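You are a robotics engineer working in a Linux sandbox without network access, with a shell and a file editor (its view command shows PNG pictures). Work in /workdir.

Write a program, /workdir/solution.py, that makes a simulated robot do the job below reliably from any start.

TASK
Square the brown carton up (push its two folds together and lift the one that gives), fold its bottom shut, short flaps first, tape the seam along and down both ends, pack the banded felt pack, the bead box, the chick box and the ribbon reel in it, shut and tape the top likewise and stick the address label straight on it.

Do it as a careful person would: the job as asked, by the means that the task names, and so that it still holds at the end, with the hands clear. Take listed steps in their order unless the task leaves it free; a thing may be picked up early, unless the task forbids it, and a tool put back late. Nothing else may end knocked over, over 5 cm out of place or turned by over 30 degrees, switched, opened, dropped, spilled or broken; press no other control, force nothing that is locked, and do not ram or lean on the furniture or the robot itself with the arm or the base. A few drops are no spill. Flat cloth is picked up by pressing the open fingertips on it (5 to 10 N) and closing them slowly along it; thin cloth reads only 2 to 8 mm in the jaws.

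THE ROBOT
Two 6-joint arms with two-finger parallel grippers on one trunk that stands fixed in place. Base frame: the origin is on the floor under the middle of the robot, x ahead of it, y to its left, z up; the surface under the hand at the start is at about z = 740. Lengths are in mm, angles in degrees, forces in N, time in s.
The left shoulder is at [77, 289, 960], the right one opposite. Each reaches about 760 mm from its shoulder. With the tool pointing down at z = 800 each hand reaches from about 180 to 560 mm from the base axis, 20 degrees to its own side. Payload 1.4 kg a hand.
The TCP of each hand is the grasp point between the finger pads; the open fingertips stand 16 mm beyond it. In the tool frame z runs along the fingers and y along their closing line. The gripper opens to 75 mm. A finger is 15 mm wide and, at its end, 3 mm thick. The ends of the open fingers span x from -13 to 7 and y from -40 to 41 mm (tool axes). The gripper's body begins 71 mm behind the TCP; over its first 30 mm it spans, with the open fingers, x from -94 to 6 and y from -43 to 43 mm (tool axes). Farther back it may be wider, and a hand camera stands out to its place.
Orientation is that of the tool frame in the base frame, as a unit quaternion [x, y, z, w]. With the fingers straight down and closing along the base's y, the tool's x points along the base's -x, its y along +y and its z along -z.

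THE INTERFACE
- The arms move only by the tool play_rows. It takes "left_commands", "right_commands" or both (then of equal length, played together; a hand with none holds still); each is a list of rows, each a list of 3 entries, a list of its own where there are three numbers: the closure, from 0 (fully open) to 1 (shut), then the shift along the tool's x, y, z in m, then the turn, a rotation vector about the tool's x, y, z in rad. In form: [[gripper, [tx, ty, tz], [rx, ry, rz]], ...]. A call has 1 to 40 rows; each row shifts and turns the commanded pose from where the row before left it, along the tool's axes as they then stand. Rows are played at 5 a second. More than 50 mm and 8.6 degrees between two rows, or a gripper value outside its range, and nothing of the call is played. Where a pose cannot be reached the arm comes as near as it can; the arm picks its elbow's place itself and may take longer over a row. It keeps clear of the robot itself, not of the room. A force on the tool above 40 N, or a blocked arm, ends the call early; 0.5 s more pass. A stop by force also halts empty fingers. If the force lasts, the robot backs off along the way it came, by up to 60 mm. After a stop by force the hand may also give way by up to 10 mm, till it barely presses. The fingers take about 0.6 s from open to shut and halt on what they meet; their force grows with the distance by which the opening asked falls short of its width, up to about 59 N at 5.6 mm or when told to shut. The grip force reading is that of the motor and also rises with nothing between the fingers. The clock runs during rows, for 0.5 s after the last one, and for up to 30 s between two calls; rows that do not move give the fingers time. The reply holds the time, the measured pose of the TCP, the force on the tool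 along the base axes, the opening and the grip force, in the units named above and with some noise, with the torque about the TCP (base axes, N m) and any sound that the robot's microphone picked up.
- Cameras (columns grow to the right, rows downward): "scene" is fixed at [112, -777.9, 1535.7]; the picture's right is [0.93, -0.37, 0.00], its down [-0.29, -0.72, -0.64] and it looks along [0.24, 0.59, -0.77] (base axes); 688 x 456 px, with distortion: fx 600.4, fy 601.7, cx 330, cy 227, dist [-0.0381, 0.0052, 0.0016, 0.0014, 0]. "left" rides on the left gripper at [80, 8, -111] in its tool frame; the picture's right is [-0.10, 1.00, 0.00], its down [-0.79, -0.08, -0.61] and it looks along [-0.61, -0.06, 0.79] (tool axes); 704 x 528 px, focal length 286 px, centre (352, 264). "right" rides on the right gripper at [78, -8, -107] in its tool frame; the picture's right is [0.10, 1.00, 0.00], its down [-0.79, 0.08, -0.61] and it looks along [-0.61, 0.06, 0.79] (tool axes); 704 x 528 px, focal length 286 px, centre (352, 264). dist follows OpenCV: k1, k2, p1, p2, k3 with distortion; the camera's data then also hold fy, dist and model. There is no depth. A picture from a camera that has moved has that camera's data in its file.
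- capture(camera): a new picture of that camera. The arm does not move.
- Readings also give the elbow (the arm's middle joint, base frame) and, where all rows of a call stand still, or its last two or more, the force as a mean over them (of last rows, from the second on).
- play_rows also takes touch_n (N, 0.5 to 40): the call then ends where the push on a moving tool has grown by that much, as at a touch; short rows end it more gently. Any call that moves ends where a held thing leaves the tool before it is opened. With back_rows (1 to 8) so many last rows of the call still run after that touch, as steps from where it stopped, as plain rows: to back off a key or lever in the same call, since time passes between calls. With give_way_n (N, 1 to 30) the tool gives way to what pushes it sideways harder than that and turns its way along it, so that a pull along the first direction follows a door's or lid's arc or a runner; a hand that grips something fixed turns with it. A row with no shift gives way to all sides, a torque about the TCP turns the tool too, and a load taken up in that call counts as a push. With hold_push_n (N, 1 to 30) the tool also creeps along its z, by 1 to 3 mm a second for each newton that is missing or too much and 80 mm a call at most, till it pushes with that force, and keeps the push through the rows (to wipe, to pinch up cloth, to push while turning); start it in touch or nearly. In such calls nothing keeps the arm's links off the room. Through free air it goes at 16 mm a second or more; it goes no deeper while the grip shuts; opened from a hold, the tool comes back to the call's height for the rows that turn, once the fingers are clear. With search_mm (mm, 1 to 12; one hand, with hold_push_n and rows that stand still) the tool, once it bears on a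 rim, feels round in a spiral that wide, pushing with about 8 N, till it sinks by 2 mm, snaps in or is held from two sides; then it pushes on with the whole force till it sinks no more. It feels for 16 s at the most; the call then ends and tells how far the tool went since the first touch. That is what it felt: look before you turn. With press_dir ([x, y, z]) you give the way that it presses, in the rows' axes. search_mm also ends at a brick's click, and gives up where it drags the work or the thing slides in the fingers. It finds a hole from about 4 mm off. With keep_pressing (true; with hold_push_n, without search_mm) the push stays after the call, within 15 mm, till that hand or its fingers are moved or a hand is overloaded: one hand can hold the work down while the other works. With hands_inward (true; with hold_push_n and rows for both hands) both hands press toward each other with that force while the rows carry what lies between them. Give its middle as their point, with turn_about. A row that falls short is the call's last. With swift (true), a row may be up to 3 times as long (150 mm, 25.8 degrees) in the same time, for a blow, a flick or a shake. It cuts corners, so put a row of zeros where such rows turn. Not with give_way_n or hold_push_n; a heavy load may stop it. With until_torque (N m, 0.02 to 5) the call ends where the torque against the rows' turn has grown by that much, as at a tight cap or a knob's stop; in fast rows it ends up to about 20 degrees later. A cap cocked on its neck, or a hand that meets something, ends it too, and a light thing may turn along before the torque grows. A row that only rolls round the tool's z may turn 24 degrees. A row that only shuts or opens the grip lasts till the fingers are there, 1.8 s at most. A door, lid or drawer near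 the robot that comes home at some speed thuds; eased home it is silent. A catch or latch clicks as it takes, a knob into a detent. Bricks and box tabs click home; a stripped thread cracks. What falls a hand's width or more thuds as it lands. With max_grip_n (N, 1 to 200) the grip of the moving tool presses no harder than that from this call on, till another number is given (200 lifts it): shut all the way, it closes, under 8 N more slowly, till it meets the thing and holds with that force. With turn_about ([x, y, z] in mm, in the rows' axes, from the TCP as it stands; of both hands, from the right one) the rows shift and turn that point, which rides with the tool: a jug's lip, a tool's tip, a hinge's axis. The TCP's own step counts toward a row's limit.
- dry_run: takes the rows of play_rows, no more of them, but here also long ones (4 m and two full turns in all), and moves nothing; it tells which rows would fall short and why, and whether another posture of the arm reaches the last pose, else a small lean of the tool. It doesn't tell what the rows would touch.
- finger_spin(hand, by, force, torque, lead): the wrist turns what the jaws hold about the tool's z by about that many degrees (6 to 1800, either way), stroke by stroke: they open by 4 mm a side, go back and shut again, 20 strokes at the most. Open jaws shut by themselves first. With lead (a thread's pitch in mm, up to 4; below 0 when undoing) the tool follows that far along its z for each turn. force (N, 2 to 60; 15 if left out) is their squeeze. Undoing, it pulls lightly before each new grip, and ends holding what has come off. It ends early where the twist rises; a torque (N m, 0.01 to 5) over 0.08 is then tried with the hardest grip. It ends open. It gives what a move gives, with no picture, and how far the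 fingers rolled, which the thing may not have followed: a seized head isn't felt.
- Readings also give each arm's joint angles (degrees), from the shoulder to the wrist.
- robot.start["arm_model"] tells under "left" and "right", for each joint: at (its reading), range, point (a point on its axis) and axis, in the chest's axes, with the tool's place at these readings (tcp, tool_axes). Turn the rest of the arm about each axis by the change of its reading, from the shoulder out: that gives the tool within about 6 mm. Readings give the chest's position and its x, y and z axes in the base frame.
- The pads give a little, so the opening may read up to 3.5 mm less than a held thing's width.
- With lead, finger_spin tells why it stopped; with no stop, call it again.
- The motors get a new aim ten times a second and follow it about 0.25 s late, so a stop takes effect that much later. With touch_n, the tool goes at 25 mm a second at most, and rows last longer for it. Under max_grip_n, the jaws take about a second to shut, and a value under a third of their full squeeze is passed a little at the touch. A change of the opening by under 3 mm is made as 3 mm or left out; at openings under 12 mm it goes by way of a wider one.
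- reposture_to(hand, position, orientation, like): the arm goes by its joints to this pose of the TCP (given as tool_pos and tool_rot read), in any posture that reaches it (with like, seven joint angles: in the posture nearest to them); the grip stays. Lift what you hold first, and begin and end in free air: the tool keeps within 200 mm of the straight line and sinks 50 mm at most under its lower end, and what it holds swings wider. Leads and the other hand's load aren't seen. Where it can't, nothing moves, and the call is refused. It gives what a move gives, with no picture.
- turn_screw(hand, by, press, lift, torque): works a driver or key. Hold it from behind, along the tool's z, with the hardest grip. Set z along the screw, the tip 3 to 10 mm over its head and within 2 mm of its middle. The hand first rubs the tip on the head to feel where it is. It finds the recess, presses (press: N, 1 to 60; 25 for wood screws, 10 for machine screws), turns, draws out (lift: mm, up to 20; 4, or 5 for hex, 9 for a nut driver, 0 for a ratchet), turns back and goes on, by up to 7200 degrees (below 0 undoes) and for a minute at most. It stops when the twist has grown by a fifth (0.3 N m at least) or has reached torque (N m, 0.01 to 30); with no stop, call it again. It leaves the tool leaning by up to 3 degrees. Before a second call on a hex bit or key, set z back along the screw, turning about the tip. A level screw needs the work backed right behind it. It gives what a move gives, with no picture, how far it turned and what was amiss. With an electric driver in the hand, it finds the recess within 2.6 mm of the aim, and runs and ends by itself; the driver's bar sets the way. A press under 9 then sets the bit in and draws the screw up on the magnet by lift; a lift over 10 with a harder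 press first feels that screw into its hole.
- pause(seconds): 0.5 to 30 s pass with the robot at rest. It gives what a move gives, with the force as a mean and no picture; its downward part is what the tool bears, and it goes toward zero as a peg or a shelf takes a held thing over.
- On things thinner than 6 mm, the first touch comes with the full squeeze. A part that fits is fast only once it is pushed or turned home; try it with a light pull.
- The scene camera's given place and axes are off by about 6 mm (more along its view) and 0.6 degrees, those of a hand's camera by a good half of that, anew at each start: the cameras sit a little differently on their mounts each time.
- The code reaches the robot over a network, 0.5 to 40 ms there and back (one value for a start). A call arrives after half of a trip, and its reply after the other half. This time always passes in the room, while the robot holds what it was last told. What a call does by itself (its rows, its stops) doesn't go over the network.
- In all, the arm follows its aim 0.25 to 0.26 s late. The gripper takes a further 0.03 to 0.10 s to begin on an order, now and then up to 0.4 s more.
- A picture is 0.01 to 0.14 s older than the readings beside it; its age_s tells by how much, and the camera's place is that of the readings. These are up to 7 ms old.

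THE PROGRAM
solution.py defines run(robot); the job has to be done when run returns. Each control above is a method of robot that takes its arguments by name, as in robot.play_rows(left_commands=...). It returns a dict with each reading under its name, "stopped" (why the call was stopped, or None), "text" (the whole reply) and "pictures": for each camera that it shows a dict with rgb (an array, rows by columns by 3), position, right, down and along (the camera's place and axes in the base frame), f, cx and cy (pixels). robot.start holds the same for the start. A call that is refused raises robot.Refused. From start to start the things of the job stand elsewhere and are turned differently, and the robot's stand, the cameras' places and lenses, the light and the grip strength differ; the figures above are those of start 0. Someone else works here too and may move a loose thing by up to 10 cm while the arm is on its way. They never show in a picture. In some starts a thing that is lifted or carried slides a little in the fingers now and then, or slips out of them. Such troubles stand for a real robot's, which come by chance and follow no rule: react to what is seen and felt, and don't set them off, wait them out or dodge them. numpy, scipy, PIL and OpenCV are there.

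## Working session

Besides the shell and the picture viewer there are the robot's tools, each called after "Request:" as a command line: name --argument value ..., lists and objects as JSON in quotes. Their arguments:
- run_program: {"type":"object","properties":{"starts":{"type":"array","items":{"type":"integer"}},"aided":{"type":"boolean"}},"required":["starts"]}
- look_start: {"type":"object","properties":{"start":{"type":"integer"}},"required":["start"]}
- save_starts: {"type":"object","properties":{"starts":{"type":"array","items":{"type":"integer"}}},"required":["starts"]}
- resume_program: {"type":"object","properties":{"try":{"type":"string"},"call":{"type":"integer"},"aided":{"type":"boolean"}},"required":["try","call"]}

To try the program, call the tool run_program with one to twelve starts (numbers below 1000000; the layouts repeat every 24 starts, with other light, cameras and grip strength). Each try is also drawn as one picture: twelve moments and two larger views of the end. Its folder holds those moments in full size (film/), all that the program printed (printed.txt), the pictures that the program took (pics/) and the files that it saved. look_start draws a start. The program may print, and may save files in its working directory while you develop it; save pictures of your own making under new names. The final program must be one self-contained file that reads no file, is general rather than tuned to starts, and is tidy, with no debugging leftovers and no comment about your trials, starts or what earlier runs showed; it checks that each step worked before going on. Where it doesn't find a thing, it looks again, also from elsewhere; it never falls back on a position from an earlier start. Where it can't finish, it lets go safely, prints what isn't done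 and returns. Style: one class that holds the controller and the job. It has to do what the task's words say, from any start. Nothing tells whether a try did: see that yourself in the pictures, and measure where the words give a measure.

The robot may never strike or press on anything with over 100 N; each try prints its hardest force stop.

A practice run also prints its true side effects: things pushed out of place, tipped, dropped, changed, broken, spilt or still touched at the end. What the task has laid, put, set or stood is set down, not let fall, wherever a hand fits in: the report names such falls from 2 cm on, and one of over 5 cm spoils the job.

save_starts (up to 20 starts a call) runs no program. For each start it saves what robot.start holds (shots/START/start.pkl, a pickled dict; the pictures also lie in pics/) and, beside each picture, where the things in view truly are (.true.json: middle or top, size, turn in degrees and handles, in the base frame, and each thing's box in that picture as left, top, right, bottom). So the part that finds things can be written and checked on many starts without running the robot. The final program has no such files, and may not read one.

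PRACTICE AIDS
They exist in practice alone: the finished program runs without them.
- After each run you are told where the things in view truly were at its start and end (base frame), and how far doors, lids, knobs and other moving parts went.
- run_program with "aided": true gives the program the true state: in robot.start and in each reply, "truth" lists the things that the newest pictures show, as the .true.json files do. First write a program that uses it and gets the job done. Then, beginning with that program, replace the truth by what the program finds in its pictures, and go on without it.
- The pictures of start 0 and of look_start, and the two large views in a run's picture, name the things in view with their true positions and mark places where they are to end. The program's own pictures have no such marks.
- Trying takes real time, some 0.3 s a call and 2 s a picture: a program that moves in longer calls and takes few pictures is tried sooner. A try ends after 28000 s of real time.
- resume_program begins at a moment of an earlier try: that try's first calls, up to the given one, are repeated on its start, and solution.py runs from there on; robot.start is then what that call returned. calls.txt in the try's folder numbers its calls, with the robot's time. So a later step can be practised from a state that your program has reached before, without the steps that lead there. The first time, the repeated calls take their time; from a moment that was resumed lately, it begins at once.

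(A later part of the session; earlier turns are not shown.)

Request:
run_program --starts '[76,80,24,29,30,31,33,35,37,38,40,41]' --aided true

```text
start 76: the program ran to its end; ended at 1024 s after 554 calls; force stops 0; side effects: none; picture: runs/127_start76/film.png
truly, at the start (base frame, mm): brown carton middle [422.0, -153.0, 742.0], turned -99.0 degrees; banded felt pack middle [489.0, 286.0, 753.0], turned -27.0 degrees; brown carton inside top [380.0, -147.0, 818.0], turned -99.0 degrees; bead box middle [314.0, 62.0, 754.0], turned 156.0 degrees; chick box middle [478.0, 135.0, 757.0], turned -107.0 degrees; ribbon reel middle [326.0, 317.0, 752.0], turned -111.0 degrees; address label middle [611.0, 87.0, 815.0], turned -117.0 degrees; brown carton left bottom flap middle [346.0, -106.0, 748.0], turned to 0.0 degrees (shut 90.0, open 0.0); brown carton front bottom flap middle [337.0, -140.0, 742.0], turned to 0.0 degrees (shut 90.0, open 0.0); brown carton left wall middle [428.0, -119.0, 748.0], turned to 2.0 degrees (shut 90.0, open 0.0); brown carton back bottom flap middle [313.0, -288.0, 751.0], turned to 0.0 degrees (shut 90.0, open 0.0); brown carton back wall middle [398.0, -301.0, 751.0], turned to 178.0 degrees (shut 90.0, open 0.0); brown carton left top flap middle [509.0, -132.0, 748.0], turned to 0.0 degrees (shut 90.0, open 0.0); brown carton front top flap middle [507.0, -167.0, 742.0], turned to 0.0 degrees (shut 90.0, open 0.0); brown carton back top flap middle [483.0, -315.0, 751.0], turned to 0.0 degrees (shut 90.0, open 0.0)
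truly, at the end (base frame, mm): brown carton middle [386.0, -171.0, 790.0], turned 140.0 degrees; address label middle [419.0, -135.0, 840.0], turned -131.0 degrees; brown carton front top flap middle [410.0, -141.0, 838.0], turned to 90.3 degrees (shut 90.0, open 0.0); brown carton left top flap middle [492.0, -159.0, 834.0], turned to 90.5 degrees (shut 90.0, open 0.0); red tape gun middle [536.0, -557.0, 769.0], turned 17.0 degrees; brown carton left wall middle [521.0, -183.0, 790.0], turned to 90.4 degrees (shut 90.0, open 0.0); brown carton back top flap middle [460.0, -83.0, 838.0], turned to 90.1 degrees (shut 90.0, open 0.0); brown carton right top flap middle [378.0, -65.0, 834.0], turned to 90.8 degrees (shut 90.0, open 0.0)
truly, parts that move: brown carton left bottom flap turns from 90 (shut) to 0 (open) degrees: 0 at the start, 0 to 149.7 on the way, 89.7 at the end; brown carton front bottom flap turns from 90 (shut) to 0 (open) degrees: 0 at the start, 0 to 90.4 on the way, 89.9 at the end; brown carton left wall turns from 90 (shut) to 0 (open) degrees: 2 at the start, 2 to 135 on the way, 90.4 at the end; brown carton back bottom flap turns from 90 (shut) to 0 (open) degrees: 0 at the start, -16.8 to 90.3 on the way, 89.9 at the end; brown carton back wall turns from 90 (shut) to 0 (open) degrees: 178 at the start, 45 to 178 on the way, 89.6 at the end; brown carton left top flap turns from 90 (shut) to 0 (open) degrees: 0 at the start, -7.6 to 149.2 on the way, 90.5 at the end; brown carton front top flap turns from 90 (shut) to 0 (open) degrees: 0 at the start, -1.3 to 90.4 on the way, 90.3 at the end; brown carton back top flap turns from 90 (shut) to 0 (open) degrees: 0 at the start, 0 to 90.2 on the way, 90.1 at the end

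start 80: the program ran to its end; ended at 1131 s after 619 calls; force stops 0; side effects: none; picture: runs/127_start80/film.png
truly, at the start (base frame, mm): brown carton middle [389.0, -260.0, 742.0], turned -116.0 degrees; banded felt pack middle [285.0, 208.0, 753.0], turned 165.0 degrees; brown carton inside top [351.0, -241.0, 818.0], turned -116.0 degrees; bead box middle [245.0, 56.0, 754.0], turned -61.0 degrees; chick box middle [441.0, 57.0, 757.0], turned -123.0 degrees; ribbon reel middle [299.0, -43.0, 752.0], turned 27.0 degrees; address label middle [562.0, 138.0, 815.0], turned -115.0 degrees; brown carton left wall middle [405.0, -229.0, 748.0], turned to 2.0 degrees (shut 90.0, open 0.0); brown carton left bottom flap middle [331.0, -192.0, 748.0], turned to 0.0 degrees (shut 90.0, open 0.0); brown carton front bottom flap middle [312.0, -222.0, 742.0], turned to 0.0 degrees (shut 90.0, open 0.0); brown carton left top flap middle [479.0, -265.0, 748.0], turned to 0.0 degrees (shut 90.0, open 0.0); brown carton back wall middle [322.0, -394.0, 751.0], turned to 178.0 degrees (shut 90.0, open 0.0); brown carton front top flap middle [466.0, -299.0, 742.0], turned to 0.0 degrees (shut 90.0, open 0.0); brown carton back bottom flap middle [245.0, -356.0, 751.0], turned to 0.0 degrees (shut 90.0, open 0.0); brown carton back top flap middle [400.0, -433.0, 751.0], turned to 0.0 degrees (shut 90.0, open 0.0); red tape gun middle [463.0, -586.0, 769.0], turned 8.0 degrees
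truly, at the end (base frame, mm): brown carton middle [393.0, -172.0, 790.0], turned 141.0 degrees; address label middle [426.0, -133.0, 840.0], turned -128.0 degrees; brown carton front top flap middle [417.0, -142.0, 838.0], turned to 90.2 degrees (shut 90.0, open 0.0); brown carton left top flap middle [499.0, -158.0, 834.0], turned to 89.9 degrees (shut 90.0, open 0.0); red tape gun middle [458.0, -591.0, 769.0], turned 8.0 degrees; brown carton left wall middle [528.0, -182.0, 790.0], turned to 89.7 degrees (shut 90.0, open 0.0); brown carton right top flap middle [384.0, -66.0, 834.0], turned to 90.6 degrees (shut 90.0, open 0.0); brown carton back top flap middle [465.0, -82.0, 838.0], turned to 90.2 degrees (shut 90.0, open 0.0); brown carton right wall middle [354.0, -42.0, 790.0], turned to 89.7 degrees (shut 90.0, open 0.0); brown carton back wall middle [489.0, -52.0, 790.0], turned to 90.3 degrees (shut 90.0, open 0.0)
truly, parts that move: brown carton left wall turns from 90 (shut) to 0 (open) degrees: 2 at the start, 2 to 135 on the way, 89.7 at the end; brown carton left bottom flap turns from 90 (shut) to 0 (open) degrees: 0 at the start, 0 to 144.8 on the way, 89.7 at the end; brown carton front bottom flap turns from 90 (shut) to 0 (open) degrees: 0 at the start, -1.8 to 90.3 on the way, 90 at the end; brown carton left top flap turns from 90 (shut) to 0 (open) degrees: 0 at the start, -12.4 to 144.2 on the way, 89.9 at the end; brown carton back wall turns from 90 (shut) to 0 (open) degrees: 178 at the start, 45 to 178 on the way, 90.3 at the end; brown carton front top flap turns from 90 (shut) to 0 (open) degrees: 0 at the start, 0 to 90.4 on the way, 90.2 at the end; brown carton back bottom flap turns from 90 (shut) to 0 (open) degrees: 0 at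 the start, -18.4 to 90.3 on the way, 89.9 at the end; brown carton back top flap turns from 90 (shut) to 0 (open) degrees: 0 at the start, 0 to 90.3 on the way, 90.2 at the end

start 24: the program ran to its end; ended at 1082 s after 591 calls; force stops 0; side effects: none; picture: runs/127_start24/film.png
truly, at the start (base frame, mm): banded felt pack middle [349.0, 176.0, 753.0], turned -172.0 degrees; brown carton inside top [258.0, -193.0, 818.0], turned -86.0 degrees; bead box middle [233.0, 40.0, 754.0], turned -6.0 degrees; chick box middle [382.0, 21.0, 757.0], turned -13.0 degrees; ribbon reel middle [187.0, 201.0, 752.0], turned 100.0 degrees; address label middle [488.0, 105.0, 815.0], turned -90.0 degrees; brown carton left wall middle [297.0, -155.0, 748.0], turned to 2.0 degrees (shut 90.0, open 0.0); brown carton left top flap middle [380.0, -149.0, 748.0], turned to 0.0 degrees (shut 90.0, open 0.0); brown carton front top flap middle [386.0, -184.0, 742.0], turned to 0.0 degrees (shut 90.0, open 0.0); brown carton back wall middle [310.0, -340.0, 751.0], turned to 178.0 degrees (shut 90.0, open 0.0); brown carton left bottom flap middle [215.0, -160.0, 748.0], turned to 0.0 degrees (shut 90.0, open 0.0); brown carton front bottom flap middle [214.0, -196.0, 742.0], turned to 0.0 degrees (shut 90.0, open 0.0); brown carton back top flap middle [396.0, -334.0, 751.0], turned to 0.0 degrees (shut 90.0, open 0.0); brown carton right wall middle [312.0, -375.0, 744.0], turned to 2.0 degrees (shut 90.0, open 0.0); brown carton back bottom flap middle [223.0, -345.0, 751.0], turned to 0.0 degrees (shut 90.0, open 0.0); brown carton right top flap middle [394.0, -369.0, 744.0], turned to -0.0 degrees (shut 90.0, open 0.0)
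truly, at the end (base frame, mm): brown carton middle [385.0, -160.0, 790.0], turned 141.0 degrees; address label middle [412.0, -121.0, 840.0], turned -127.0 degrees; red tape gun middle [362.0, -580.0, 769.0], turned 5.0 degrees; brown carton front top flap middle [409.0, -130.0, 838.0], turned to 90.2 degrees (shut 90.0, open 0.0); brown carton left top flap middle [487.0, -146.0, 834.0], turned to 89.9 degrees (shut 90.0, open 0.0); brown carton left wall middle [518.0, -169.0, 790.0], turned to 87.4 degrees (shut 90.0, open 0.0); brown carton back top flap middle [453.0, -66.0, 838.0], turned to 90.0 degrees (shut 90.0, open 0.0); brown carton right top flap middle [375.0, -51.0, 834.0], turned to 90.2 degrees (shut 90.0, open 0.0); label feeder middle [514.0, 105.0, 777.0], turned -90.0 degrees
truly, parts that move: brown carton left wall turns from 90 (shut) to 0 (open) degrees: 2 at the start, 2 to 135 on the way, 87.4 at the end; brown carton left top flap turns from 90 (shut) to 0 (open) degrees: 0 at the start, -13 to 146.6 on the way, 89.9 at the end; brown carton front top flap turns from 90 (shut) to 0 (open) degrees: 0 at the start, -0.2 to 90.3 on the way, 90.2 at the end; brown carton back wall turns from 90 (shut) to 0 (open) degrees: 178 at the start, 45 to 178 on the way, 92.6 at the end; brown carton left bottom flap turns from 90 (shut) to 0 (open) degrees: 0 at the start, 0 to 145.5 on the way, 89.7 at the end; brown carton front bottom flap turns from 90 (shut) to 0 (open) degrees: 0 at the start, -1.5 to 90.3 on the way, 90 at the end; brown carton back top flap turns from 90 (shut) to 0 (open) degrees: 0 at the start, 0 to 90.2 on the way, 90 at the end; brown carton right wall turns from 90 (shut) to 0 (open) degrees: 2 at the start, 2 to 135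 on the way, 87.4 at the end

start 29: the program ran to its end; ended at 743 s after 372 calls; force stops 0; side effects: none; picture: runs/127_start29/film.png
truly, at the start (base frame, mm): brown carton middle [468.0, -168.0, 742.0], turned -33.0 degrees; banded felt pack middle [499.0, 71.0, 753.0], turned 109.0 degrees; brown carton inside top [445.0, -203.0, 818.0], turned -33.0 degrees; bead box middle [498.0, 181.0, 754.0], turned -4.0 degrees; chick box middle [647.0, -27.0, 757.0], turned 117.0 degrees; ribbon reel middle [402.0, 99.0, 752.0], turned 102.0 degrees; address label middle [651.0, 220.0, 815.0], turned -90.0 degrees; brown carton left bottom flap middle [394.0, -218.0, 748.0], turned to 0.0 degrees (shut 90.0, open 0.0); brown carton front bottom flap middle [421.0, -241.0, 742.0], turned to 0.0 degrees (shut 90.0, open 0.0); brown carton left wall middle [438.0, -149.0, 748.0], turned to 2.0 degrees (shut 90.0, open 0.0); brown carton left top flap middle [483.0, -79.0, 748.0], turned to 0.0 degrees (shut 90.0, open 0.0); brown carton front top flap middle [514.0, -95.0, 742.0], turned to 0.0 degrees (shut 90.0, open 0.0); brown carton back bottom flap middle [548.0, -321.0, 751.0], turned to 0.0 degrees (shut 90.0, open 0.0); brown carton back wall middle [594.0, -249.0, 751.0], turned to 178.0 degrees (shut 90.0, open 0.0); brown carton back top flap middle [641.0, -176.0, 751.0], turned to 0.0 degrees (shut 90.0, open 0.0); brown carton right top flap middle [668.0, -198.0, 744.0], turned to -0.0 degrees (shut 90.0, open 0.0)
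truly, at the end (base frame, mm): brown carton middle [448.0, -152.0, 851.0], turned 83.0 degrees; banded felt pack middle [499.0, 74.0, 753.0], turned 109.0 degrees; bead box middle [498.0, 181.0, 754.0], turned -4.0 degrees; chick box middle [647.0, -27.0, 757.0], turned 117.0 degrees; ribbon reel middle [402.0, 99.0, 752.0], turned 102.0 degrees; address label middle [651.0, 220.0, 815.0], turned -90.0 degrees; brown carton back top flap middle [381.0, 10.0, 874.0], turned to 0.6 degrees (shut 90.0, open 0.0); brown carton left top flap middle [373.0, -84.0, 973.0], turned to 0.2 degrees (shut 90.0, open 0.0); brown carton back wall middle [467.0, -1.0, 874.0], turned to 91.2 degrees (shut 90.0, open 0.0); brown carton right top flap middle [378.0, -47.0, 753.0], turned to 0.4 degrees (shut 90.0, open 0.0); brown carton front top flap middle [362.0, -140.0, 851.0], turned to 0.7 degrees (shut 90.0, open 0.0); brown carton left wall middle [455.0, -95.0, 973.0], turned to 88.8 degrees (shut 90.0, open 0.0); brown carton back bottom flap middle [510.0, -44.0, 868.0], turned to 90.1 degrees (shut 90.0, open 0.0); brown carton right wall middle [460.0, -57.0, 753.0], turned to 88.8 degrees (shut 90.0, open 0.0); brown carton front bottom flap middle [500.0, -120.0, 858.0], turned to 90.3 degrees (shut 90.0, open 0.0); red tape gun middle [516.0, -554.0, 769.0], turned 37.0 degrees
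truly, parts that move: brown carton left bottom flap turns from 90 (shut) to 0 (open) degrees: 0 at the start, 0 to 147.7 on the way, 90 at the end; brown carton front bottom flap turns from 90 (shut) to 0 (open) degrees: 0 at the start, -1.6 to 90.3 on the way, 90.3 at the end; brown carton left wall turns from 90 (shut) to 0 (open) degrees: 2 at the start, 2 to 135 on the way, 88.8 at the end; brown carton left top flap turns from 90 (shut) to 0 (open) degrees: 0 at the start, 0 to 0.5 on the way, 0.2 at the end; brown carton front top flap turns from 90 (shut) to 0 (open) degrees: 0 at the start, -1.1 to 1.3 on the way, 0.7 at the end; brown carton back bottom flap turns from 90 (shut) to 0 (open) degrees: 0 at the start, -18.2 to 90.3 on the way, 90.1 at the end; brown carton back wall turns from 90 (shut) to 0 (open) degrees: 178 at the start, 45 to 178 on the way, 91.2 at the end; brown carton back top flap turns from 90 (shut) to 0 (open) degrees: 0 at the start, 0 to 2.4 on the way, 0.6 at the end

start 30: the program ran to its end; ended at 1534 s after 858 calls; force stops 0; side effects: none; picture: runs/127_start30/film.png
truly, at the start (base frame, mm): brown carton middle [526.0, -149.0, 742.0], turned -84.0 degrees; banded felt pack middle [492.0, 219.0, 753.0], turned -100.0 degrees; brown carton inside top [484.0, -154.0, 818.0], turned -84.0 degrees; bead box middle [328.0, 162.0, 754.0], turned 57.0 degrees; chick box middle [436.0, 37.0, 757.0], turned -113.0 degrees; ribbon reel middle [327.0, 1.0, 752.0], turned -147.0 degrees; address label middle [613.0, 117.0, 815.0], turned -108.0 degrees; brown carton left bottom flap middle [440.0, -123.0, 748.0], turned to 0.0 degrees (shut 90.0, open 0.0); brown carton front bottom flap middle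 [440.0, -159.0, 742.0], turned to 0.0 degrees (shut 90.0, open 0.0); brown carton back bottom flap middle [456.0, -308.0, 751.0], turned to 0.0 degrees (shut 90.0, open 0.0); brown carton left wall middle [522.0, -114.0, 748.0], turned to 2.0 degrees (shut 90.0, open 0.0); brown carton right bottom flap middle [464.0, -342.0, 744.0], turned to -0.0 degrees (shut 90.0, open 0.0); brown carton back wall middle [542.0, -298.0, 751.0], turned to 178.0 degrees (shut 90.0, open 0.0); brown carton right wall middle [546.0, -333.0, 744.0], turned to 2.0 degrees (shut 90.0, open 0.0); brown carton left top flap middle [604.0, -105.0, 748.0], turned to 0.0 degrees (shut 90.0, open 0.0); brown carton front top flap middle [611.0, -140.0, 742.0], turned to 0.0 degrees (shut 90.0, open 0.0)
truly, at the end (base frame, mm): brown carton middle [388.0, -162.0, 790.0], turned 140.0 degrees; address label middle [417.0, -124.0, 840.0], turned -130.0 degrees; brown carton front top flap middle [412.0, -133.0, 838.0], turned to 90.3 degrees (shut 90.0, open 0.0); brown carton left top flap middle [493.0, -150.0, 834.0], turned to 90.0 degrees (shut 90.0, open 0.0); brown carton left wall middle [522.0, -175.0, 790.0], turned to 89.3 degrees (shut 90.0, open 0.0); red tape gun middle [547.0, -552.0, 769.0], turned -6.0 degrees; brown carton back top flap middle [461.0, -73.0, 838.0], turned to 90.2 degrees (shut 90.0, open 0.0); brown carton right top flap middle [380.0, -55.0, 833.0], turned to 91.8 degrees (shut 90.0, open 0.0)
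truly, parts that move: brown carton left bottom flap turns from 90 (shut) to 0 (open) degrees: 0 at the start, 0 to 150.8 on the way, 89.7 at the end; brown carton front bottom flap turns from 90 (shut) to 0 (open) degrees: 0 at the start, -1.7 to 90.4 on the way, 90 at the end; brown carton back bottom flap turns from 90 (shut) to 0 (open) degrees: 0 at the start, -15.3 to 90.4 on the way, 90 at the end; brown carton left wall turns from 90 (shut) to 0 (open) degrees: 2 at the start, 2 to 135 on the way, 89.3 at the end; brown carton right bottom flap turns from 90 (shut) to 0 (open) degrees: -0 at the start, -0 to 147.7 on the way, 89.7 at the end; brown carton back wall turns from 90 (shut) to 0 (open) degrees: 178 at the start, 45 to 178 on the way, 90.7 at the end; brown carton right wall turns from 90 (shut) to 0 (open) degrees: 2 at the start, 2 to 135 on the way, 89.3 at the end; brown carton left top flap turns from 90 (shut) to 0 (open) degrees: 0 at the start, -14.9 to 147 on the way, 90 at the end

start 31: the program ran to its end; ended at 1232 s after 659 calls; force stops 0; side effects: none; picture: runs/127_start31/film.png
truly, at the start (base frame, mm): banded felt pack middle [409.0, 217.0, 753.0], turned 163.0 degrees; brown carton inside top [333.0, -206.0, 818.0], turned -67.0 degrees; bead box middle [338.0, 60.0, 754.0], turned -82.0 degrees; chick box middle [555.0, 160.0, 757.0], turned -20.0 degrees; ribbon reel middle [438.0, 53.0, 752.0], turned 87.0 degrees; address label middle [630.0, 37.0, 815.0], turned -92.0 degrees; brown carton front bottom flap middle [292.0, -223.0, 742.0], turned to 0.0 degrees (shut 90.0, open 0.0); brown carton left bottom flap middle [282.0, -189.0, 748.0], turned to 0.0 degrees (shut 90.0, open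 0.0); brown carton left wall middle [358.0, -157.0, 748.0], turned to 2.0 degrees (shut 90.0, open 0.0); brown carton back bottom flap middle [350.0, -361.0, 751.0], turned to 0.0 degrees (shut 90.0, open 0.0); brown carton back wall middle [430.0, -328.0, 751.0], turned to 178.0 degrees (shut 90.0, open 0.0); brown carton right bottom flap middle [368.0, -392.0, 744.0], turned to -0.0 degrees (shut 90.0, open 0.0); brown carton front top flap middle [451.0, -156.0, 742.0], turned to 0.0 degrees (shut 90.0, open 0.0); brown carton left top flap middle [434.0, -125.0, 748.0], turned to 0.0 degrees (shut 90.0, open 0.0); brown carton back top flap middle [509.0, -294.0, 751.0], turned to 0.0 degrees (shut 90.0, open 0.0); red tape gun middle [488.0, -510.0, 769.0], turned 3.0 degrees
truly, at the end (base frame, mm): brown carton middle [377.0, -168.0, 790.0], turned 139.0 degrees; address label middle [417.0, -131.0, 840.0], turned -135.0 degrees; brown carton front top flap middle [402.0, -139.0, 838.0], turned to 90.3 degrees (shut 90.0, open 0.0); red tape gun middle [492.0, -514.0, 769.0], turned 3.0 degrees; brown carton left top flap middle [482.0, -159.0, 834.0], turned to 90.6 degrees (shut 90.0, open 0.0); brown carton left wall middle [511.0, -184.0, 790.0], turned to 89.2 degrees (shut 90.0, open 0.0); brown carton back top flap middle [452.0, -80.0, 838.0], turned to 90.1 degrees (shut 90.0, open 0.0); brown carton right top flap middle [372.0, -61.0, 834.0], turned to 91.0 degrees (shut 90.0, open 0.0); brown carton right wall middle [343.0, -36.0, 790.0], turned to 89.2 degrees (shut 90.0, open 0.0)
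truly, parts that move: brown carton front bottom flap turns from 90 (shut) to 0 (open) degrees: 0 at the start, -2 to 90.3 on the way, 89.9 at the end; brown carton left bottom flap turns from 90 (shut) to 0 (open) degrees: 0 at the start, 0 to 148.6 on the way, 89.7 at the end; brown carton left wall turns from 90 (shut) to 0 (open) degrees: 2 at the start, 2 to 135 on the way, 89.2 at the end; brown carton back bottom flap turns from 90 (shut) to 0 (open) degrees: 0 at the start, -18.7 to 90.3 on the way, 89.9 at the end; brown carton back wall turns from 90 (shut) to 0 (open) degrees: 178 at the start, 45 to 178 on the way, 90.8 at the end; brown carton right bottom flap turns from 90 (shut) to 0 (open) degrees: -0 at the start, -0 to 147.7 on the way, 89.7 at the end; brown carton front top flap turns from 90 (shut) to 0 (open) degrees: 0 at the start, 0 to 90.4 on the way, 90.3 at the end; brown carton left top flap turns from 90 (shut) to 0 (open) degrees: 0 at the start, -14 to 149.4 on the way, 90.6 at the end

start 33: the program ran to its end; ended at 1041 s after 557 calls; force stops 0; side effects: none; picture: runs/127_start33/film.png
truly, at the start (base frame, mm): brown carton middle [424.0, -143.0, 742.0], turned -112.0 degrees; banded felt pack middle [430.0, 159.0, 753.0], turned 39.0 degrees; brown carton inside top [385.0, -127.0, 818.0], turned -112.0 degrees; bead box middle [307.0, 66.0, 754.0], turned 129.0 degrees; chick box middle [303.0, 190.0, 757.0], turned 21.0 degrees; ribbon reel middle [516.0, 45.0, 752.0], turned 161.0 degrees; address label middle [556.0, 169.0, 815.0], turned -101.0 degrees; brown carton front bottom flap middle [344.0, -110.0, 742.0], turned to 0.0 degrees (shut 90.0, open 0.0); brown carton left bottom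 flap middle [361.0, -79.0, 748.0], turned to 0.0 degrees (shut 90.0, open 0.0); brown carton back bottom flap middle [288.0, -249.0, 751.0], turned to 0.0 degrees (shut 90.0, open 0.0); brown carton left wall middle [437.0, -110.0, 748.0], turned to 2.0 degrees (shut 90.0, open 0.0); brown carton back wall middle [368.0, -282.0, 751.0], turned to 178.0 degrees (shut 90.0, open 0.0); brown carton right bottom flap middle [279.0, -284.0, 744.0], turned to -0.0 degrees (shut 90.0, open 0.0); brown carton right wall middle [355.0, -314.0, 744.0], turned to 2.0 degrees (shut 90.0, open 0.0); brown carton left top flap middle [514.0, -141.0, 748.0], turned to 0.0 degrees (shut 90.0, open 0.0); brown carton front top flap middle [504.0, -175.0, 742.0], turned to 0.0 degrees (shut 90.0, open 0.0)
truly, at the end (base frame, mm): brown carton middle [389.0, -169.0, 790.0], turned 141.0 degrees; address label middle [427.0, -126.0, 840.0], turned -125.0 degrees; red tape gun middle [481.0, -516.0, 769.0], turned 25.0 degrees; brown carton front top flap middle [413.0, -139.0, 838.0], turned to 90.3 degrees (shut 90.0, open 0.0); brown carton left top flap middle [494.0, -155.0, 834.0], turned to 90.0 degrees (shut 90.0, open 0.0); brown carton left wall middle [524.0, -179.0, 790.0], turned to 89.9 degrees (shut 90.0, open 0.0); brown carton right top flap middle [379.0, -63.0, 833.0], turned to 91.1 degrees (shut 90.0, open 0.0); brown carton back top flap middle [461.0, -79.0, 838.0], turned to 90.2 degrees (shut 90.0, open 0.0); label feeder middle [582.0, 164.0, 777.0], turned -101.0 degrees; brown carton right wall middle [350.0, -39.0, 790.0], turned to 89.9 degrees (shut 90.0, open 0.0)
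truly, parts that move: brown carton front bottom flap turns from 90 (shut) to 0 (open) degrees: 0 at the start, -0.4 to 90.3 on the way, 89.9 at the end; brown carton left bottom flap turns from 90 (shut) to 0 (open) degrees: 0 at the start, 0 to 147.6 on the way, 89.7 at the end; brown carton back bottom flap turns from 90 (shut) to 0 (open) degrees: 0 at the start, -17.2 to 90.3 on the way, 89.9 at the end; brown carton left wall turns from 90 (shut) to 0 (open) degrees: 2 at the start, 2 to 135 on the way, 89.9 at the end; brown carton back wall turns from 90 (shut) to 0 (open) degrees: 178 at the start, 45 to 178 on the way, 90.1 at the end; brown carton right bottom flap turns from 90 (shut) to 0 (open) degrees: -0 at the start, -0 to 144.3 on the way, 89.7 at the end; brown carton right wall turns from 90 (shut) to 0 (open) degrees: 2 at the start, 2 to 135 on the way, 89.9 at the end; brown carton left top flap turns from 90 (shut) to 0 (open) degrees: 0 at the start, -13.8 to 144.9 on the way, 90 at the end

start 35: the program ran to its end; ended at 1123 s after 596 calls; force stops 0; side effects: none; picture: runs/127_start35/film.png
truly, at the start (base frame, mm): brown carton middle [440.0, -248.0, 742.0], turned -7.0 degrees; banded felt pack middle [520.0, 158.0, 753.0], turned -119.0 degrees; brown carton inside top [435.0, -290.0, 818.0], turned -7.0 degrees; bead box middle [511.0, 28.0, 754.0], turned -23.0 degrees; chick box middle [663.0, -40.0, 757.0], turned 34.0 degrees; ribbon reel middle [353.0, 76.0, 752.0], turned -89.0 degrees; address label middle [654.0, 144.0, 815.0], turned -93.0 degrees; brown carton left wall middle [405.0, -244.0, 748.0], turned to 2.0 degrees (shut 90.0, open 0.0); brown carton left bottom flap middle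 [396.0, -326.0, 748.0], turned to 0.0 degrees (shut 90.0, open 0.0); brown carton left top flap middle [414.0, -162.0, 748.0], turned to 0.0 degrees (shut 90.0, open 0.0); brown carton front bottom flap middle [430.0, -334.0, 742.0], turned to 0.0 degrees (shut 90.0, open 0.0); brown carton front top flap middle [450.0, -162.0, 742.0], turned to 0.0 degrees (shut 90.0, open 0.0); brown carton back wall middle [589.0, -265.0, 751.0], turned to 178.0 degrees (shut 90.0, open 0.0); brown carton back bottom flap middle [579.0, -351.0, 751.0], turned to 0.0 degrees (shut 90.0, open 0.0); brown carton back top flap middle [599.0, -179.0, 751.0], turned to 0.0 degrees (shut 90.0, open 0.0); brown carton right top flap middle [633.0, -187.0, 744.0], turned to -0.0 degrees (shut 90.0, open 0.0)
truly, at the end (base frame, mm): brown carton middle [390.0, -175.0, 790.0], turned 138.0 degrees; address label middle [428.0, -140.0, 840.0], turned -132.0 degrees; brown carton front top flap middle [416.0, -146.0, 838.0], turned to 90.3 degrees (shut 90.0, open 0.0); brown carton left top flap middle [496.0, -166.0, 833.0], turned to 91.3 degrees (shut 90.0, open 0.0); red tape gun middle [567.0, -485.0, 769.0], turned 7.0 degrees; brown carton left wall middle [525.0, -192.0, 790.0], turned to 89.5 degrees (shut 90.0, open 0.0); brown carton back top flap middle [467.0, -88.0, 838.0], turned to 90.1 degrees (shut 90.0, open 0.0); brown carton right top flap middle [387.0, -68.0, 834.0], turned to 90.8 degrees (shut 90.0, open 0.0)
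truly, parts that move: brown carton left wall turns from 90 (shut) to 0 (open) degrees: 2 at the start, 2 to 135 on the way, 89.5 at the end; brown carton left bottom flap turns from 90 (shut) to 0 (open) degrees: 0 at the start, 0 to 148.6 on the way, 89.7 at the end; brown carton left top flap turns from 90 (shut) to 0 (open) degrees: 0 at the start, -8.6 to 150.4 on the way, 91.3 at the end; brown carton front bottom flap turns from 90 (shut) to 0 (open) degrees: 0 at the start, 0 to 90.4 on the way, 90 at the end; brown carton front top flap turns from 90 (shut) to 0 (open) degrees: 0 at the start, -0.1 to 90.4 on the way, 90.3 at the end; brown carton back wall turns from 90 (shut) to 0 (open) degrees: 178 at the start, 45 to 178 on the way, 90.5 at the end; brown carton back bottom flap turns from 90 (shut) to 0 (open) degrees: 0 at the start, -16.5 to 90.2 on the way, 90 at the end; brown carton back top flap turns from 90 (shut) to 0 (open) degrees: 0 at the start, -0.7 to 90.3 on the way, 90.1 at the end

start 37: the program ran to its end; ended at 1172 s after 636 calls; force stops 0; side effects: none; picture: runs/127_start37/film.png
truly, at the start (base frame, mm): brown carton middle [383.0, -105.0, 742.0], turned -90.0 degrees; banded felt pack middle [249.0, 94.0, 753.0], turned 108.0 degrees; brown carton inside top [341.0, -105.0, 818.0], turned -90.0 degrees; bead box middle [350.0, 100.0, 754.0], turned -49.0 degrees; chick box middle [423.0, 76.0, 757.0], turned -90.0 degrees; ribbon reel middle [273.0, 259.0, 752.0], turned -118.0 degrees; address label middle [538.0, 155.0, 815.0], turned -90.0 degrees; brown carton left bottom flap middle [301.0, -70.0, 748.0], turned to 0.0 degrees (shut 90.0, open 0.0); brown carton front bottom flap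 middle [297.0, -105.0, 742.0], turned to 0.0 degrees (shut 90.0, open 0.0); brown carton left wall middle [383.0, -70.0, 748.0], turned to 2.0 degrees (shut 90.0, open 0.0); brown carton left top flap middle [465.0, -70.0, 748.0], turned to 0.0 degrees (shut 90.0, open 0.0); brown carton back bottom flap middle [297.0, -255.0, 751.0], turned to 0.0 degrees (shut 90.0, open 0.0); brown carton front top flap middle [469.0, -105.0, 742.0], turned to 0.0 degrees (shut 90.0, open 0.0); brown carton back wall middle [383.0, -255.0, 751.0], turned to 178.0 degrees (shut 90.0, open 0.0); brown carton right bottom flap middle [301.0, -290.0, 744.0], turned to -0.0 degrees (shut 90.0, open 0.0); brown carton right wall middle [383.0, -290.0, 744.0], turned to 2.0 degrees (shut 90.0, open 0.0)
truly, at the end (base frame, mm): brown carton middle [396.0, -161.0, 790.0], turned 136.0 degrees; address label middle [429.0, -128.0, 840.0], turned -136.0 degrees; red tape gun middle [412.0, -530.0, 769.0], turned 3.0 degrees; brown carton front top flap middle [423.0, -134.0, 838.0], turned to 90.2 degrees (shut 90.0, open 0.0); brown carton left top flap middle [499.0, -156.0, 834.0], turned to 89.9 degrees (shut 90.0, open 0.0); brown carton left wall middle [527.0, -182.0, 790.0], turned to 87.4 degrees (shut 90.0, open 0.0); brown carton back top flap middle [472.0, -74.0, 838.0], turned to 90.1 degrees (shut 90.0, open 0.0); brown carton right top flap middle [396.0, -51.0, 833.0], turned to 91.5 degrees (shut 90.0, open 0.0); label feeder middle [564.0, 155.0, 777.0], turned -90.0 degrees
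truly, parts that move: brown carton left bottom flap turns from 90 (shut) to 0 (open) degrees: 0 at the start, 0 to 146.5 on the way, 89.7 at the end; brown carton front bottom flap turns from 90 (shut) to 0 (open) degrees: 0 at the start, -2.4 to 90.3 on the way, 90 at the end; brown carton left wall turns from 90 (shut) to 0 (open) degrees: 2 at the start, 2 to 135 on the way, 87.4 at the end; brown carton left top flap turns from 90 (shut) to 0 (open) degrees: 0 at the start, -11.7 to 145.1 on the way, 89.9 at the end; brown carton back bottom flap turns from 90 (shut) to 0 (open) degrees: 0 at the start, -18.9 to 90.3 on the way, 90 at the end; brown carton front top flap turns from 90 (shut) to 0 (open) degrees: 0 at the start, -1.7 to 90.4 on the way, 90.2 at the end; brown carton back wall turns from 90 (shut) to 0 (open) degrees: 178 at the start, 45 to 178 on the way, 92.6 at the end; brown carton right bottom flap turns from 90 (shut) to 0 (open) degrees: -0 at the start, -0 to 144.6 on the way, 89.7 at the end

start 38: the program ran to its end; ended at 1132 s after 600 calls; force stops 0; side effects: none; picture: runs/127_start38/film.png
truly, at the start (base frame, mm): brown carton middle [448.0, -254.0, 742.0], turned -96.0 degrees; banded felt pack middle [545.0, 8.0, 753.0], turned -87.0 degrees; brown carton inside top [406.0, -250.0, 818.0], turned -96.0 degrees; bead box middle [583.0, 121.0, 754.0], turned 19.0 degrees; chick box middle [466.0, 107.0, 757.0], turned 8.0 degrees; ribbon reel middle [367.0, 96.0, 752.0], turned 146.0 degrees; address label middle [638.0, 5.0, 815.0], turned -90.0 degrees; brown carton left bottom flap middle [369.0, -211.0, 748.0], turned to 0.0 degrees (shut 90.0, open 0.0); brown carton front bottom flap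 middle [362.0, -245.0, 742.0], turned to 0.0 degrees (shut 90.0, open 0.0); brown carton left wall middle [451.0, -219.0, 748.0], turned to 2.0 degrees (shut 90.0, open 0.0); brown carton back bottom flap middle [347.0, -394.0, 751.0], turned to 0.0 degrees (shut 90.0, open 0.0); brown carton left top flap middle [533.0, -227.0, 748.0], turned to 0.0 degrees (shut 90.0, open 0.0); brown carton back wall middle [433.0, -403.0, 751.0], turned to 178.0 degrees (shut 90.0, open 0.0); brown carton front top flap middle [533.0, -262.0, 742.0], turned to 0.0 degrees (shut 90.0, open 0.0); brown carton right bottom flap middle [347.0, -430.0, 744.0], turned to -0.0 degrees (shut 90.0, open 0.0); brown carton right wall middle [429.0, -438.0, 744.0], turned to 2.0 degrees (shut 90.0, open 0.0)
truly, at the end (base frame, mm): brown carton middle [382.0, -168.0, 790.0], turned 138.0 degrees; address label middle [412.0, -129.0, 840.0], turned -132.0 degrees; brown carton front top flap middle [407.0, -139.0, 838.0], turned to 90.2 degrees (shut 90.0, open 0.0); brown carton left top flap middle [485.0, -159.0, 834.0], turned to 89.9 degrees (shut 90.0, open 0.0); brown carton left wall middle [514.0, -183.0, 790.0], turned to 87.5 degrees (shut 90.0, open 0.0); brown carton back top flap middle [454.0, -78.0, 838.0], turned to 90.1 degrees (shut 90.0, open 0.0); brown carton right top flap middle [377.0, -58.0, 833.0], turned to 91.3 degrees (shut 90.0, open 0.0); red tape gun middle [505.0, -674.0, 769.0], turned 4.0 degrees; brown carton right wall middle [348.0, -34.0, 790.0], turned to 87.5 degrees (shut 90.0, open 0.0)
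truly, parts that move: brown carton left bottom flap turns from 90 (shut) to 0 (open) degrees: 0 at the start, 0 to 149.1 on the way, 89.7 at the end; brown carton front bottom flap turns from 90 (shut) to 0 (open) degrees: 0 at the start, -2.6 to 90.4 on the way, 89.9 at the end; brown carton left wall turns from 90 (shut) to 0 (open) degrees: 2 at the start, 2 to 135 on the way, 87.5 at the end; brown carton back bottom flap turns from 90 (shut) to 0 (open) degrees: 0 at the start, -17.2 to 90.2 on the way, 89.9 at the end; brown carton left top flap turns from 90 (shut) to 0 (open) degrees: 0 at the start, -14.2 to 147 on the way, 89.9 at the end; brown carton back wall turns from 90 (shut) to 0 (open) degrees: 178 at the start, 45 to 178 on the way, 92.5 at the end; brown carton front top flap turns from 90 (shut) to 0 (open) degrees: 0 at the start, -0.8 to 90.4 on the way, 90.2 at the end; brown carton right bottom flap turns from 90 (shut) to 0 (open) degrees: -0 at the start, -0 to 148.8 on the way, 89.7 at the end

start 40: the program ran to its end; ended at 879 s after 509 calls; force stops 0; side effects: none; picture: runs/127_start40/film.png
truly, at the start (base frame, mm): brown carton middle [491.0, -267.0, 742.0], turned -20.0 degrees; banded felt pack middle [532.0, 167.0, 753.0], turned -68.0 degrees; brown carton inside top [477.0, -307.0, 818.0], turned -20.0 degrees; bead box middle [384.0, -63.0, 754.0], turned 158.0 degrees; chick box middle [454.0, 33.0, 757.0], turned -11.0 degrees; ribbon reel middle [377.0, 174.0, 752.0], turned 122.0 degrees; address label middle [656.0, 50.0, 815.0], turned -117.0 degrees; brown carton left bottom flap middle [430.0, -333.0, 748.0], turned to 0.0 degrees (shut 90.0, open 0.0); brown carton left wall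 middle [458.0, -256.0, 748.0], turned to 2.0 degrees (shut 90.0, open 0.0); brown carton front bottom flap middle [462.0, -349.0, 742.0], turned to 0.0 degrees (shut 90.0, open 0.0); brown carton left top flap middle [485.0, -178.0, 748.0], turned to 0.0 degrees (shut 90.0, open 0.0); brown carton front top flap middle [520.0, -186.0, 742.0], turned to 0.0 degrees (shut 90.0, open 0.0); brown carton back bottom flap middle [603.0, -399.0, 751.0], turned to 0.0 degrees (shut 90.0, open 0.0); brown carton back wall middle [632.0, -318.0, 751.0], turned to 178.0 degrees (shut 90.0, open 0.0); brown carton back top flap middle [661.0, -236.0, 751.0], turned to 0.0 degrees (shut 90.0, open 0.0)
truly, at the end (base frame, mm): brown carton middle [350.0, -155.0, 864.0], turned -51.0 degrees; banded felt pack middle [532.0, 167.0, 753.0], turned -68.0 degrees; brown carton inside top [409.0, -106.0, 906.0], turned -51.0 degrees; bead box middle [354.0, 102.0, 754.0], turned 1.0 degrees; chick box middle [474.0, 61.0, 757.0], turned -60.0 degrees; ribbon reel middle [377.0, 174.0, 752.0], turned 122.0 degrees; address label middle [656.0, 50.0, 815.0], turned -117.0 degrees; brown carton left bottom flap middle [364.0, -53.0, 908.0], turned to 90.0 degrees (shut 90.0, open 0.0); brown carton back bottom flap middle [443.0, -87.0, 912.0], turned to 90.3 degrees (shut 90.0, open 0.0); brown carton front bottom flap middle [380.0, -131.0, 912.0], turned to 90.3 degrees (shut 90.0, open 0.0); brown carton left wall middle [341.0, -22.0, 864.0], turned to 87.5 degrees (shut 90.0, open 0.0); brown carton right bottom flap middle [459.0, -165.0, 908.0], turned to 91.0 degrees (shut 90.0, open 0.0); brown carton back wall middle [473.0, -63.0, 864.0], turned to 92.5 degrees (shut 90.0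, open 0.0); brown carton right wall middle [483.0, -195.0, 864.0], turned to 87.5 degrees (shut 90.0, open 0.0); brown carton left top flap middle [341.0, -22.0, 782.0], turned to 0.2 degrees (shut 90.0, open 0.0); brown carton back top flap middle [473.0, -62.0, 778.0], turned to -0.4 degrees (shut 90.0, open 0.0)
truly, parts that move: brown carton left bottom flap turns from 90 (shut) to 0 (open) degrees: 0 at the start, 0 to 147.2 on the way, 90 at the end; brown carton left wall turns from 90 (shut) to 0 (open) degrees: 2 at the start, 2 to 135 on the way, 87.5 at the end; brown carton front bottom flap turns from 90 (shut) to 0 (open) degrees: 0 at the start, -2.3 to 90.4 on the way, 90.3 at the end; brown carton left top flap turns from 90 (shut) to 0 (open) degrees: 0 at the start, 0 to 0.5 on the way, 0.2 at the end; brown carton front top flap turns from 90 (shut) to 0 (open) degrees: 0 at the start, -0.4 to 1.7 on the way, 0.4 at the end; brown carton back bottom flap turns from 90 (shut) to 0 (open) degrees: 0 at the start, -16.8 to 90.4 on the way, 90.3 at the end; brown carton back wall turns from 90 (shut) to 0 (open) degrees: 178 at the start, 45 to 178 on the way, 92.5 at the end; brown carton back top flap turns from 90 (shut) to 0 (open) degrees: 0 at the start, -0.4 to 2.1 on the way, -0.4 at the end

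start 41: the program ran to its end; ended at 1162 s after 637 calls; force stops 0; side effects: none; picture: runs/127_start41/film.png
truly, at the start (base frame, mm): banded felt pack middle [432.0, 65.0, 753.0], turned 89.0 degrees; brown carton inside top [511.0, -180.0, 818.0], turned -141.0 degrees; bead box middle [324.0, 1.0, 754.0], turned -38.0 degrees; chick box middle [607.0, 26.0, 757.0], turned 177.0 degrees; ribbon reel middle [384.0, 195.0, 752.0], turned 126.0 degrees; address label middle [590.0, 160.0, 815.0], turned -64.0 degrees; brown carton back bottom flap middle [367.0, -241.0, 751.0], turned to 0.0 degrees (shut 90.0, open 0.0); brown carton right bottom flap middle [342.0, -266.0, 744.0], turned to -0.0 degrees (shut 90.0, open 0.0); brown carton back wall middle [422.0, -307.0, 751.0], turned to 178.0 degrees (shut 90.0, open 0.0); brown carton right wall middle [394.0, -330.0, 744.0], turned to 2.0 degrees (shut 90.0, open 0.0); brown carton front bottom flap middle [483.0, -146.0, 742.0], turned to 0.0 degrees (shut 90.0, open 0.0); brown carton left bottom flap middle [513.0, -127.0, 748.0], turned to 0.0 degrees (shut 90.0, open 0.0); brown carton back top flap middle [476.0, -374.0, 751.0], turned to 0.0 degrees (shut 90.0, open 0.0); brown carton right top flap middle [447.0, -394.0, 744.0], turned to -0.0 degrees (shut 90.0, open 0.0); brown carton left wall middle [565.0, -190.0, 748.0], turned to 2.0 degrees (shut 90.0, open 0.0); brown carton front top flap middle [592.0, -280.0, 742.0], turned to 0.0 degrees (shut 90.0, open 0.0)
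truly, at the end (base frame, mm): brown carton middle [381.0, -168.0, 790.0], turned 141.0 degrees; address label middle [413.0, -129.0, 840.0], turned -128.0 degrees; brown carton front top flap middle [405.0, -138.0, 838.0], turned to 90.2 degrees (shut 90.0, open 0.0); brown carton left top flap middle [487.0, -154.0, 834.0], turned to 89.9 degrees (shut 90.0, open 0.0); red tape gun middle [496.0, -594.0, 769.0], turned 28.0 degrees; brown carton left wall middle [516.0, -178.0, 790.0], turned to 90.1 degrees (shut 90.0, open 0.0); brown carton back top flap middle [454.0, -78.0, 838.0], turned to 90.1 degrees (shut 90.0, open 0.0); brown carton right top flap middle [372.0, -62.0, 834.0], turned to 90.4 degrees (shut 90.0, open 0.0); brown carton front bottom flap middle [405.0, -138.0, 742.0], turned to 90.0 degrees (shut 90.0, open 0.0); brown carton right wall middle [342.0, -38.0, 790.0], turned to 90.1 degrees (shut 90.0, open 0.0)
truly, parts that move: brown carton back bottom flap turns from 90 (shut) to 0 (open) degrees: 0 at the start, -18.1 to 90.6 on the way, 90 at the end; brown carton right bottom flap turns from 90 (shut) to 0 (open) degrees: -0 at the start, -0 to 150.4 on the way, 89.7 at the end; brown carton back wall turns from 90 (shut) to 0 (open) degrees: 178 at the start, 45 to 178 on the way, 89.9 at the end; brown carton right wall turns from 90 (shut) to 0 (open) degrees: 2 at the start, 2 to 135 on the way, 90.1 at the end; brown carton front bottom flap turns from 90 (shut) to 0 (open) degrees: 0 at the start, -2.9 to 90.5 on the way, 90 at the end; brown carton left bottom flap turns from 90 (shut) to 0 (open) degrees: 0 at the start, 0 to 155 on the way, 89.7 at the end; brown carton back top flap turns from 90 (shut) to 0 (open) degrees: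 0 at the start, -0.2 to 90.3 on the way, 90.1 at the end; brown carton right top flap turns from 90 (shut) to 0 (open) degrees: -0 at the start, -0.1 to 149.2 on the way, 90.4 at the end
```

```bash
cd /workdir; ./rs.sh 127 12
```

```text
--- start24: 591 1082.5 == step 21 take the hands away cpu 0
 38  55.8 survey flat 0.99; gun 0.98; felt 0.96; bead 0.93; chick 0.82; ribbon 0.90; feeder 0.80;
582 1057.7 label true [-0 -29 50] yaw -88 [840.0, 840.0] True
--- start29: 294 576.4 == step 7 tape the bottom cpu 9
 38  56.8 survey flat 0.99; gun 0.97; felt 0.99; bead 0.83; chick 0.82; ribbon 0.93; feeder 0.92;
tape the bottom: the tape broke on the seam.
lay the carton down: the carton can't be found as it should be.
FAIL Trouble("the carton can't be found as it should be") [('achieve', 2348), ('recover', 2332), ('locate', 165), ('locate', 1297)]
--- start30: 858 1533.9 == step 21 take the hands away cpu 0
 38  57.9 survey flat 0.99; gun 0.96; felt 0.98; bead 0.84; chick 0.70; ribbon 0.97; feeder 0.85;
  !! 208 stopped in row 1 (right hand): the held thing left the tool
tape the bottom: the gun has slipped out of the fingers.
386 705.9 stays bead box False [-1.1 0.3 -11.1]
pack the bead box: the bead box isn't between the fingers.
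398 729.8 inside bead box False
  !! 414 stopped in row 5 (right hand): the held thing left the tool
pack the bead box: the bead box has slipped out of the fingers.
430 770.0 inside bead box False
tape the top: the tape broke on the seam.
tape the top: the gun has slipped out of the fingers.
849 1510.6 label true [-1 -29 50] yaw -90 [840.0, 840.0] True
--- start31: 659 1232.4 == step 21 take the hands away cpu 0
 38  56.7 survey flat 0.95; gun 0.95; felt 0.93; bead 0.82; chick 0.81; ribbon 0.90; feeder 0.77;
tape the top: the tape gun has slid in the fingers.
610 1120.8 label true [61 250 25] yaw -56 [815.0, 815.0] True
stick the label on: the label doesn't show on the carton.
621 1126.8 label true [61 250 25] yaw -56 [815.0, 815.0] True
650 1202.8 label true [6 -22 50] yaw -94 [840.0, 841.0] True
--- start33: 557 1041.4 == step 21 take the hands away cpu 0
 38  56.4 survey flat 0.98; gun 0.97; felt 0.98; bead 0.94; chick 0.71; ribbon 0.96; feeder 0.85;
548 1016.3 label true [3 -19 50] yaw -86 [840.0, 841.0] True
--- start35: 596 1123.0 == step 21 take the hands away cpu 0
 38  56.8 survey flat 0.96; gun 0.96; felt 0.97; bead 0.92; chick 0.73; ribbon 0.90; feeder 0.89;
587 1098.2 label true [5 -26 50] yaw -90 [840.0, 840.0] True
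--- start37: 636 1172.2 == step 21 take the hands away cpu 0
 38  56.4 survey flat 0.99; gun 0.97; felt 0.97; bead 0.76; chick 0.77; ribbon 0.94; feeder 0.89;
tape the top: the tape gun ran off the seam.
627 1149.8 label true [4 -30 50] yaw -91 [840.0, 840.0] True
--- start38: 600 1132.4 == step 21 take the hands away cpu 0
 38  56.7 survey flat 0.96; gun 0.96; felt 0.98; bead 0.71; chick 0.84; ribbon 0.96; feeder 0.82;
move the felt pack out of the way: the fingers missed the felt pack.
  !! 449 stopped in row 2 (right hand): the held thing left the tool
  !! 452 stopped in row 1 (right hand): the held thing left the tool
591 1107.7 label true [-0 -28 50] yaw -90 [840.0, 840.0] True
--- start40: 461 840.4 == step 7 tape the bottom cpu 23
 38  55.7 survey flat 0.96; gun 0.96; felt 0.79; bead 0.86; chick 0.63; ribbon 0.82; feeder 0.87;
tape the bottom: the tape didn't take on the end wall.
tape the bottom: the tape broke on the seam.
  !! 368 stopped in row 34 (right hand): the held thing left the tool
tape the bottom: the gun has slipped out of the fingers.
      6 lay the carton down: the hands find no way to squeeze the carton.
FAIL Stuck('6 attempts to lay the carton down have failed') [('achieve', 2350)]
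--- start41: 637 1161.8 == step 21 take the hands away cpu 0
 38  56.7 survey flat 0.99; gun 0.96; felt 0.98; bead 0.77; chick 0.73; ribbon 0.95; feeder 0.92;
  !! 157 stopped in row 4 (right hand): the held thing left the tool
  !! 160 stopped in row 1 (right hand): the held thing left the tool
294 563.0 stays felt pack False [0.2 0.4 0.3]
pack the felt pack: the felt pack isn't between the fingers.
306 578.6 inside felt pack False
628 1136.9 label true [0 -27 50] yaw -89 [840.0, 840.0] True
--- start76: 554 1024.0 == step 21 take the hands away cpu 0
 38  56.2 survey flat 0.97; gun 0.91; felt 0.77; bead 0.92; chick 0.77; ribbon 0.95; feeder 0.79;
  !! 474 stopped in row 8 (right hand): the arm was blocked
545 998.8 label true [2 -28 50] yaw -91 [840.0, 840.0] True
--- start80: 619 1130.9 == step 21 take the hands away cpu 0
 38  56.0 survey flat 0.99; gun 0.97; felt 0.98; bead 0.95; chick 0.76; ribbon 0.96; feeder 0.86;
pack the bead box: the hands find no way to the bead box.
319 610.2 inside bead box False
610 1107.8 label true [2 -26 50] yaw -89 [840.0, 840.0] True
```

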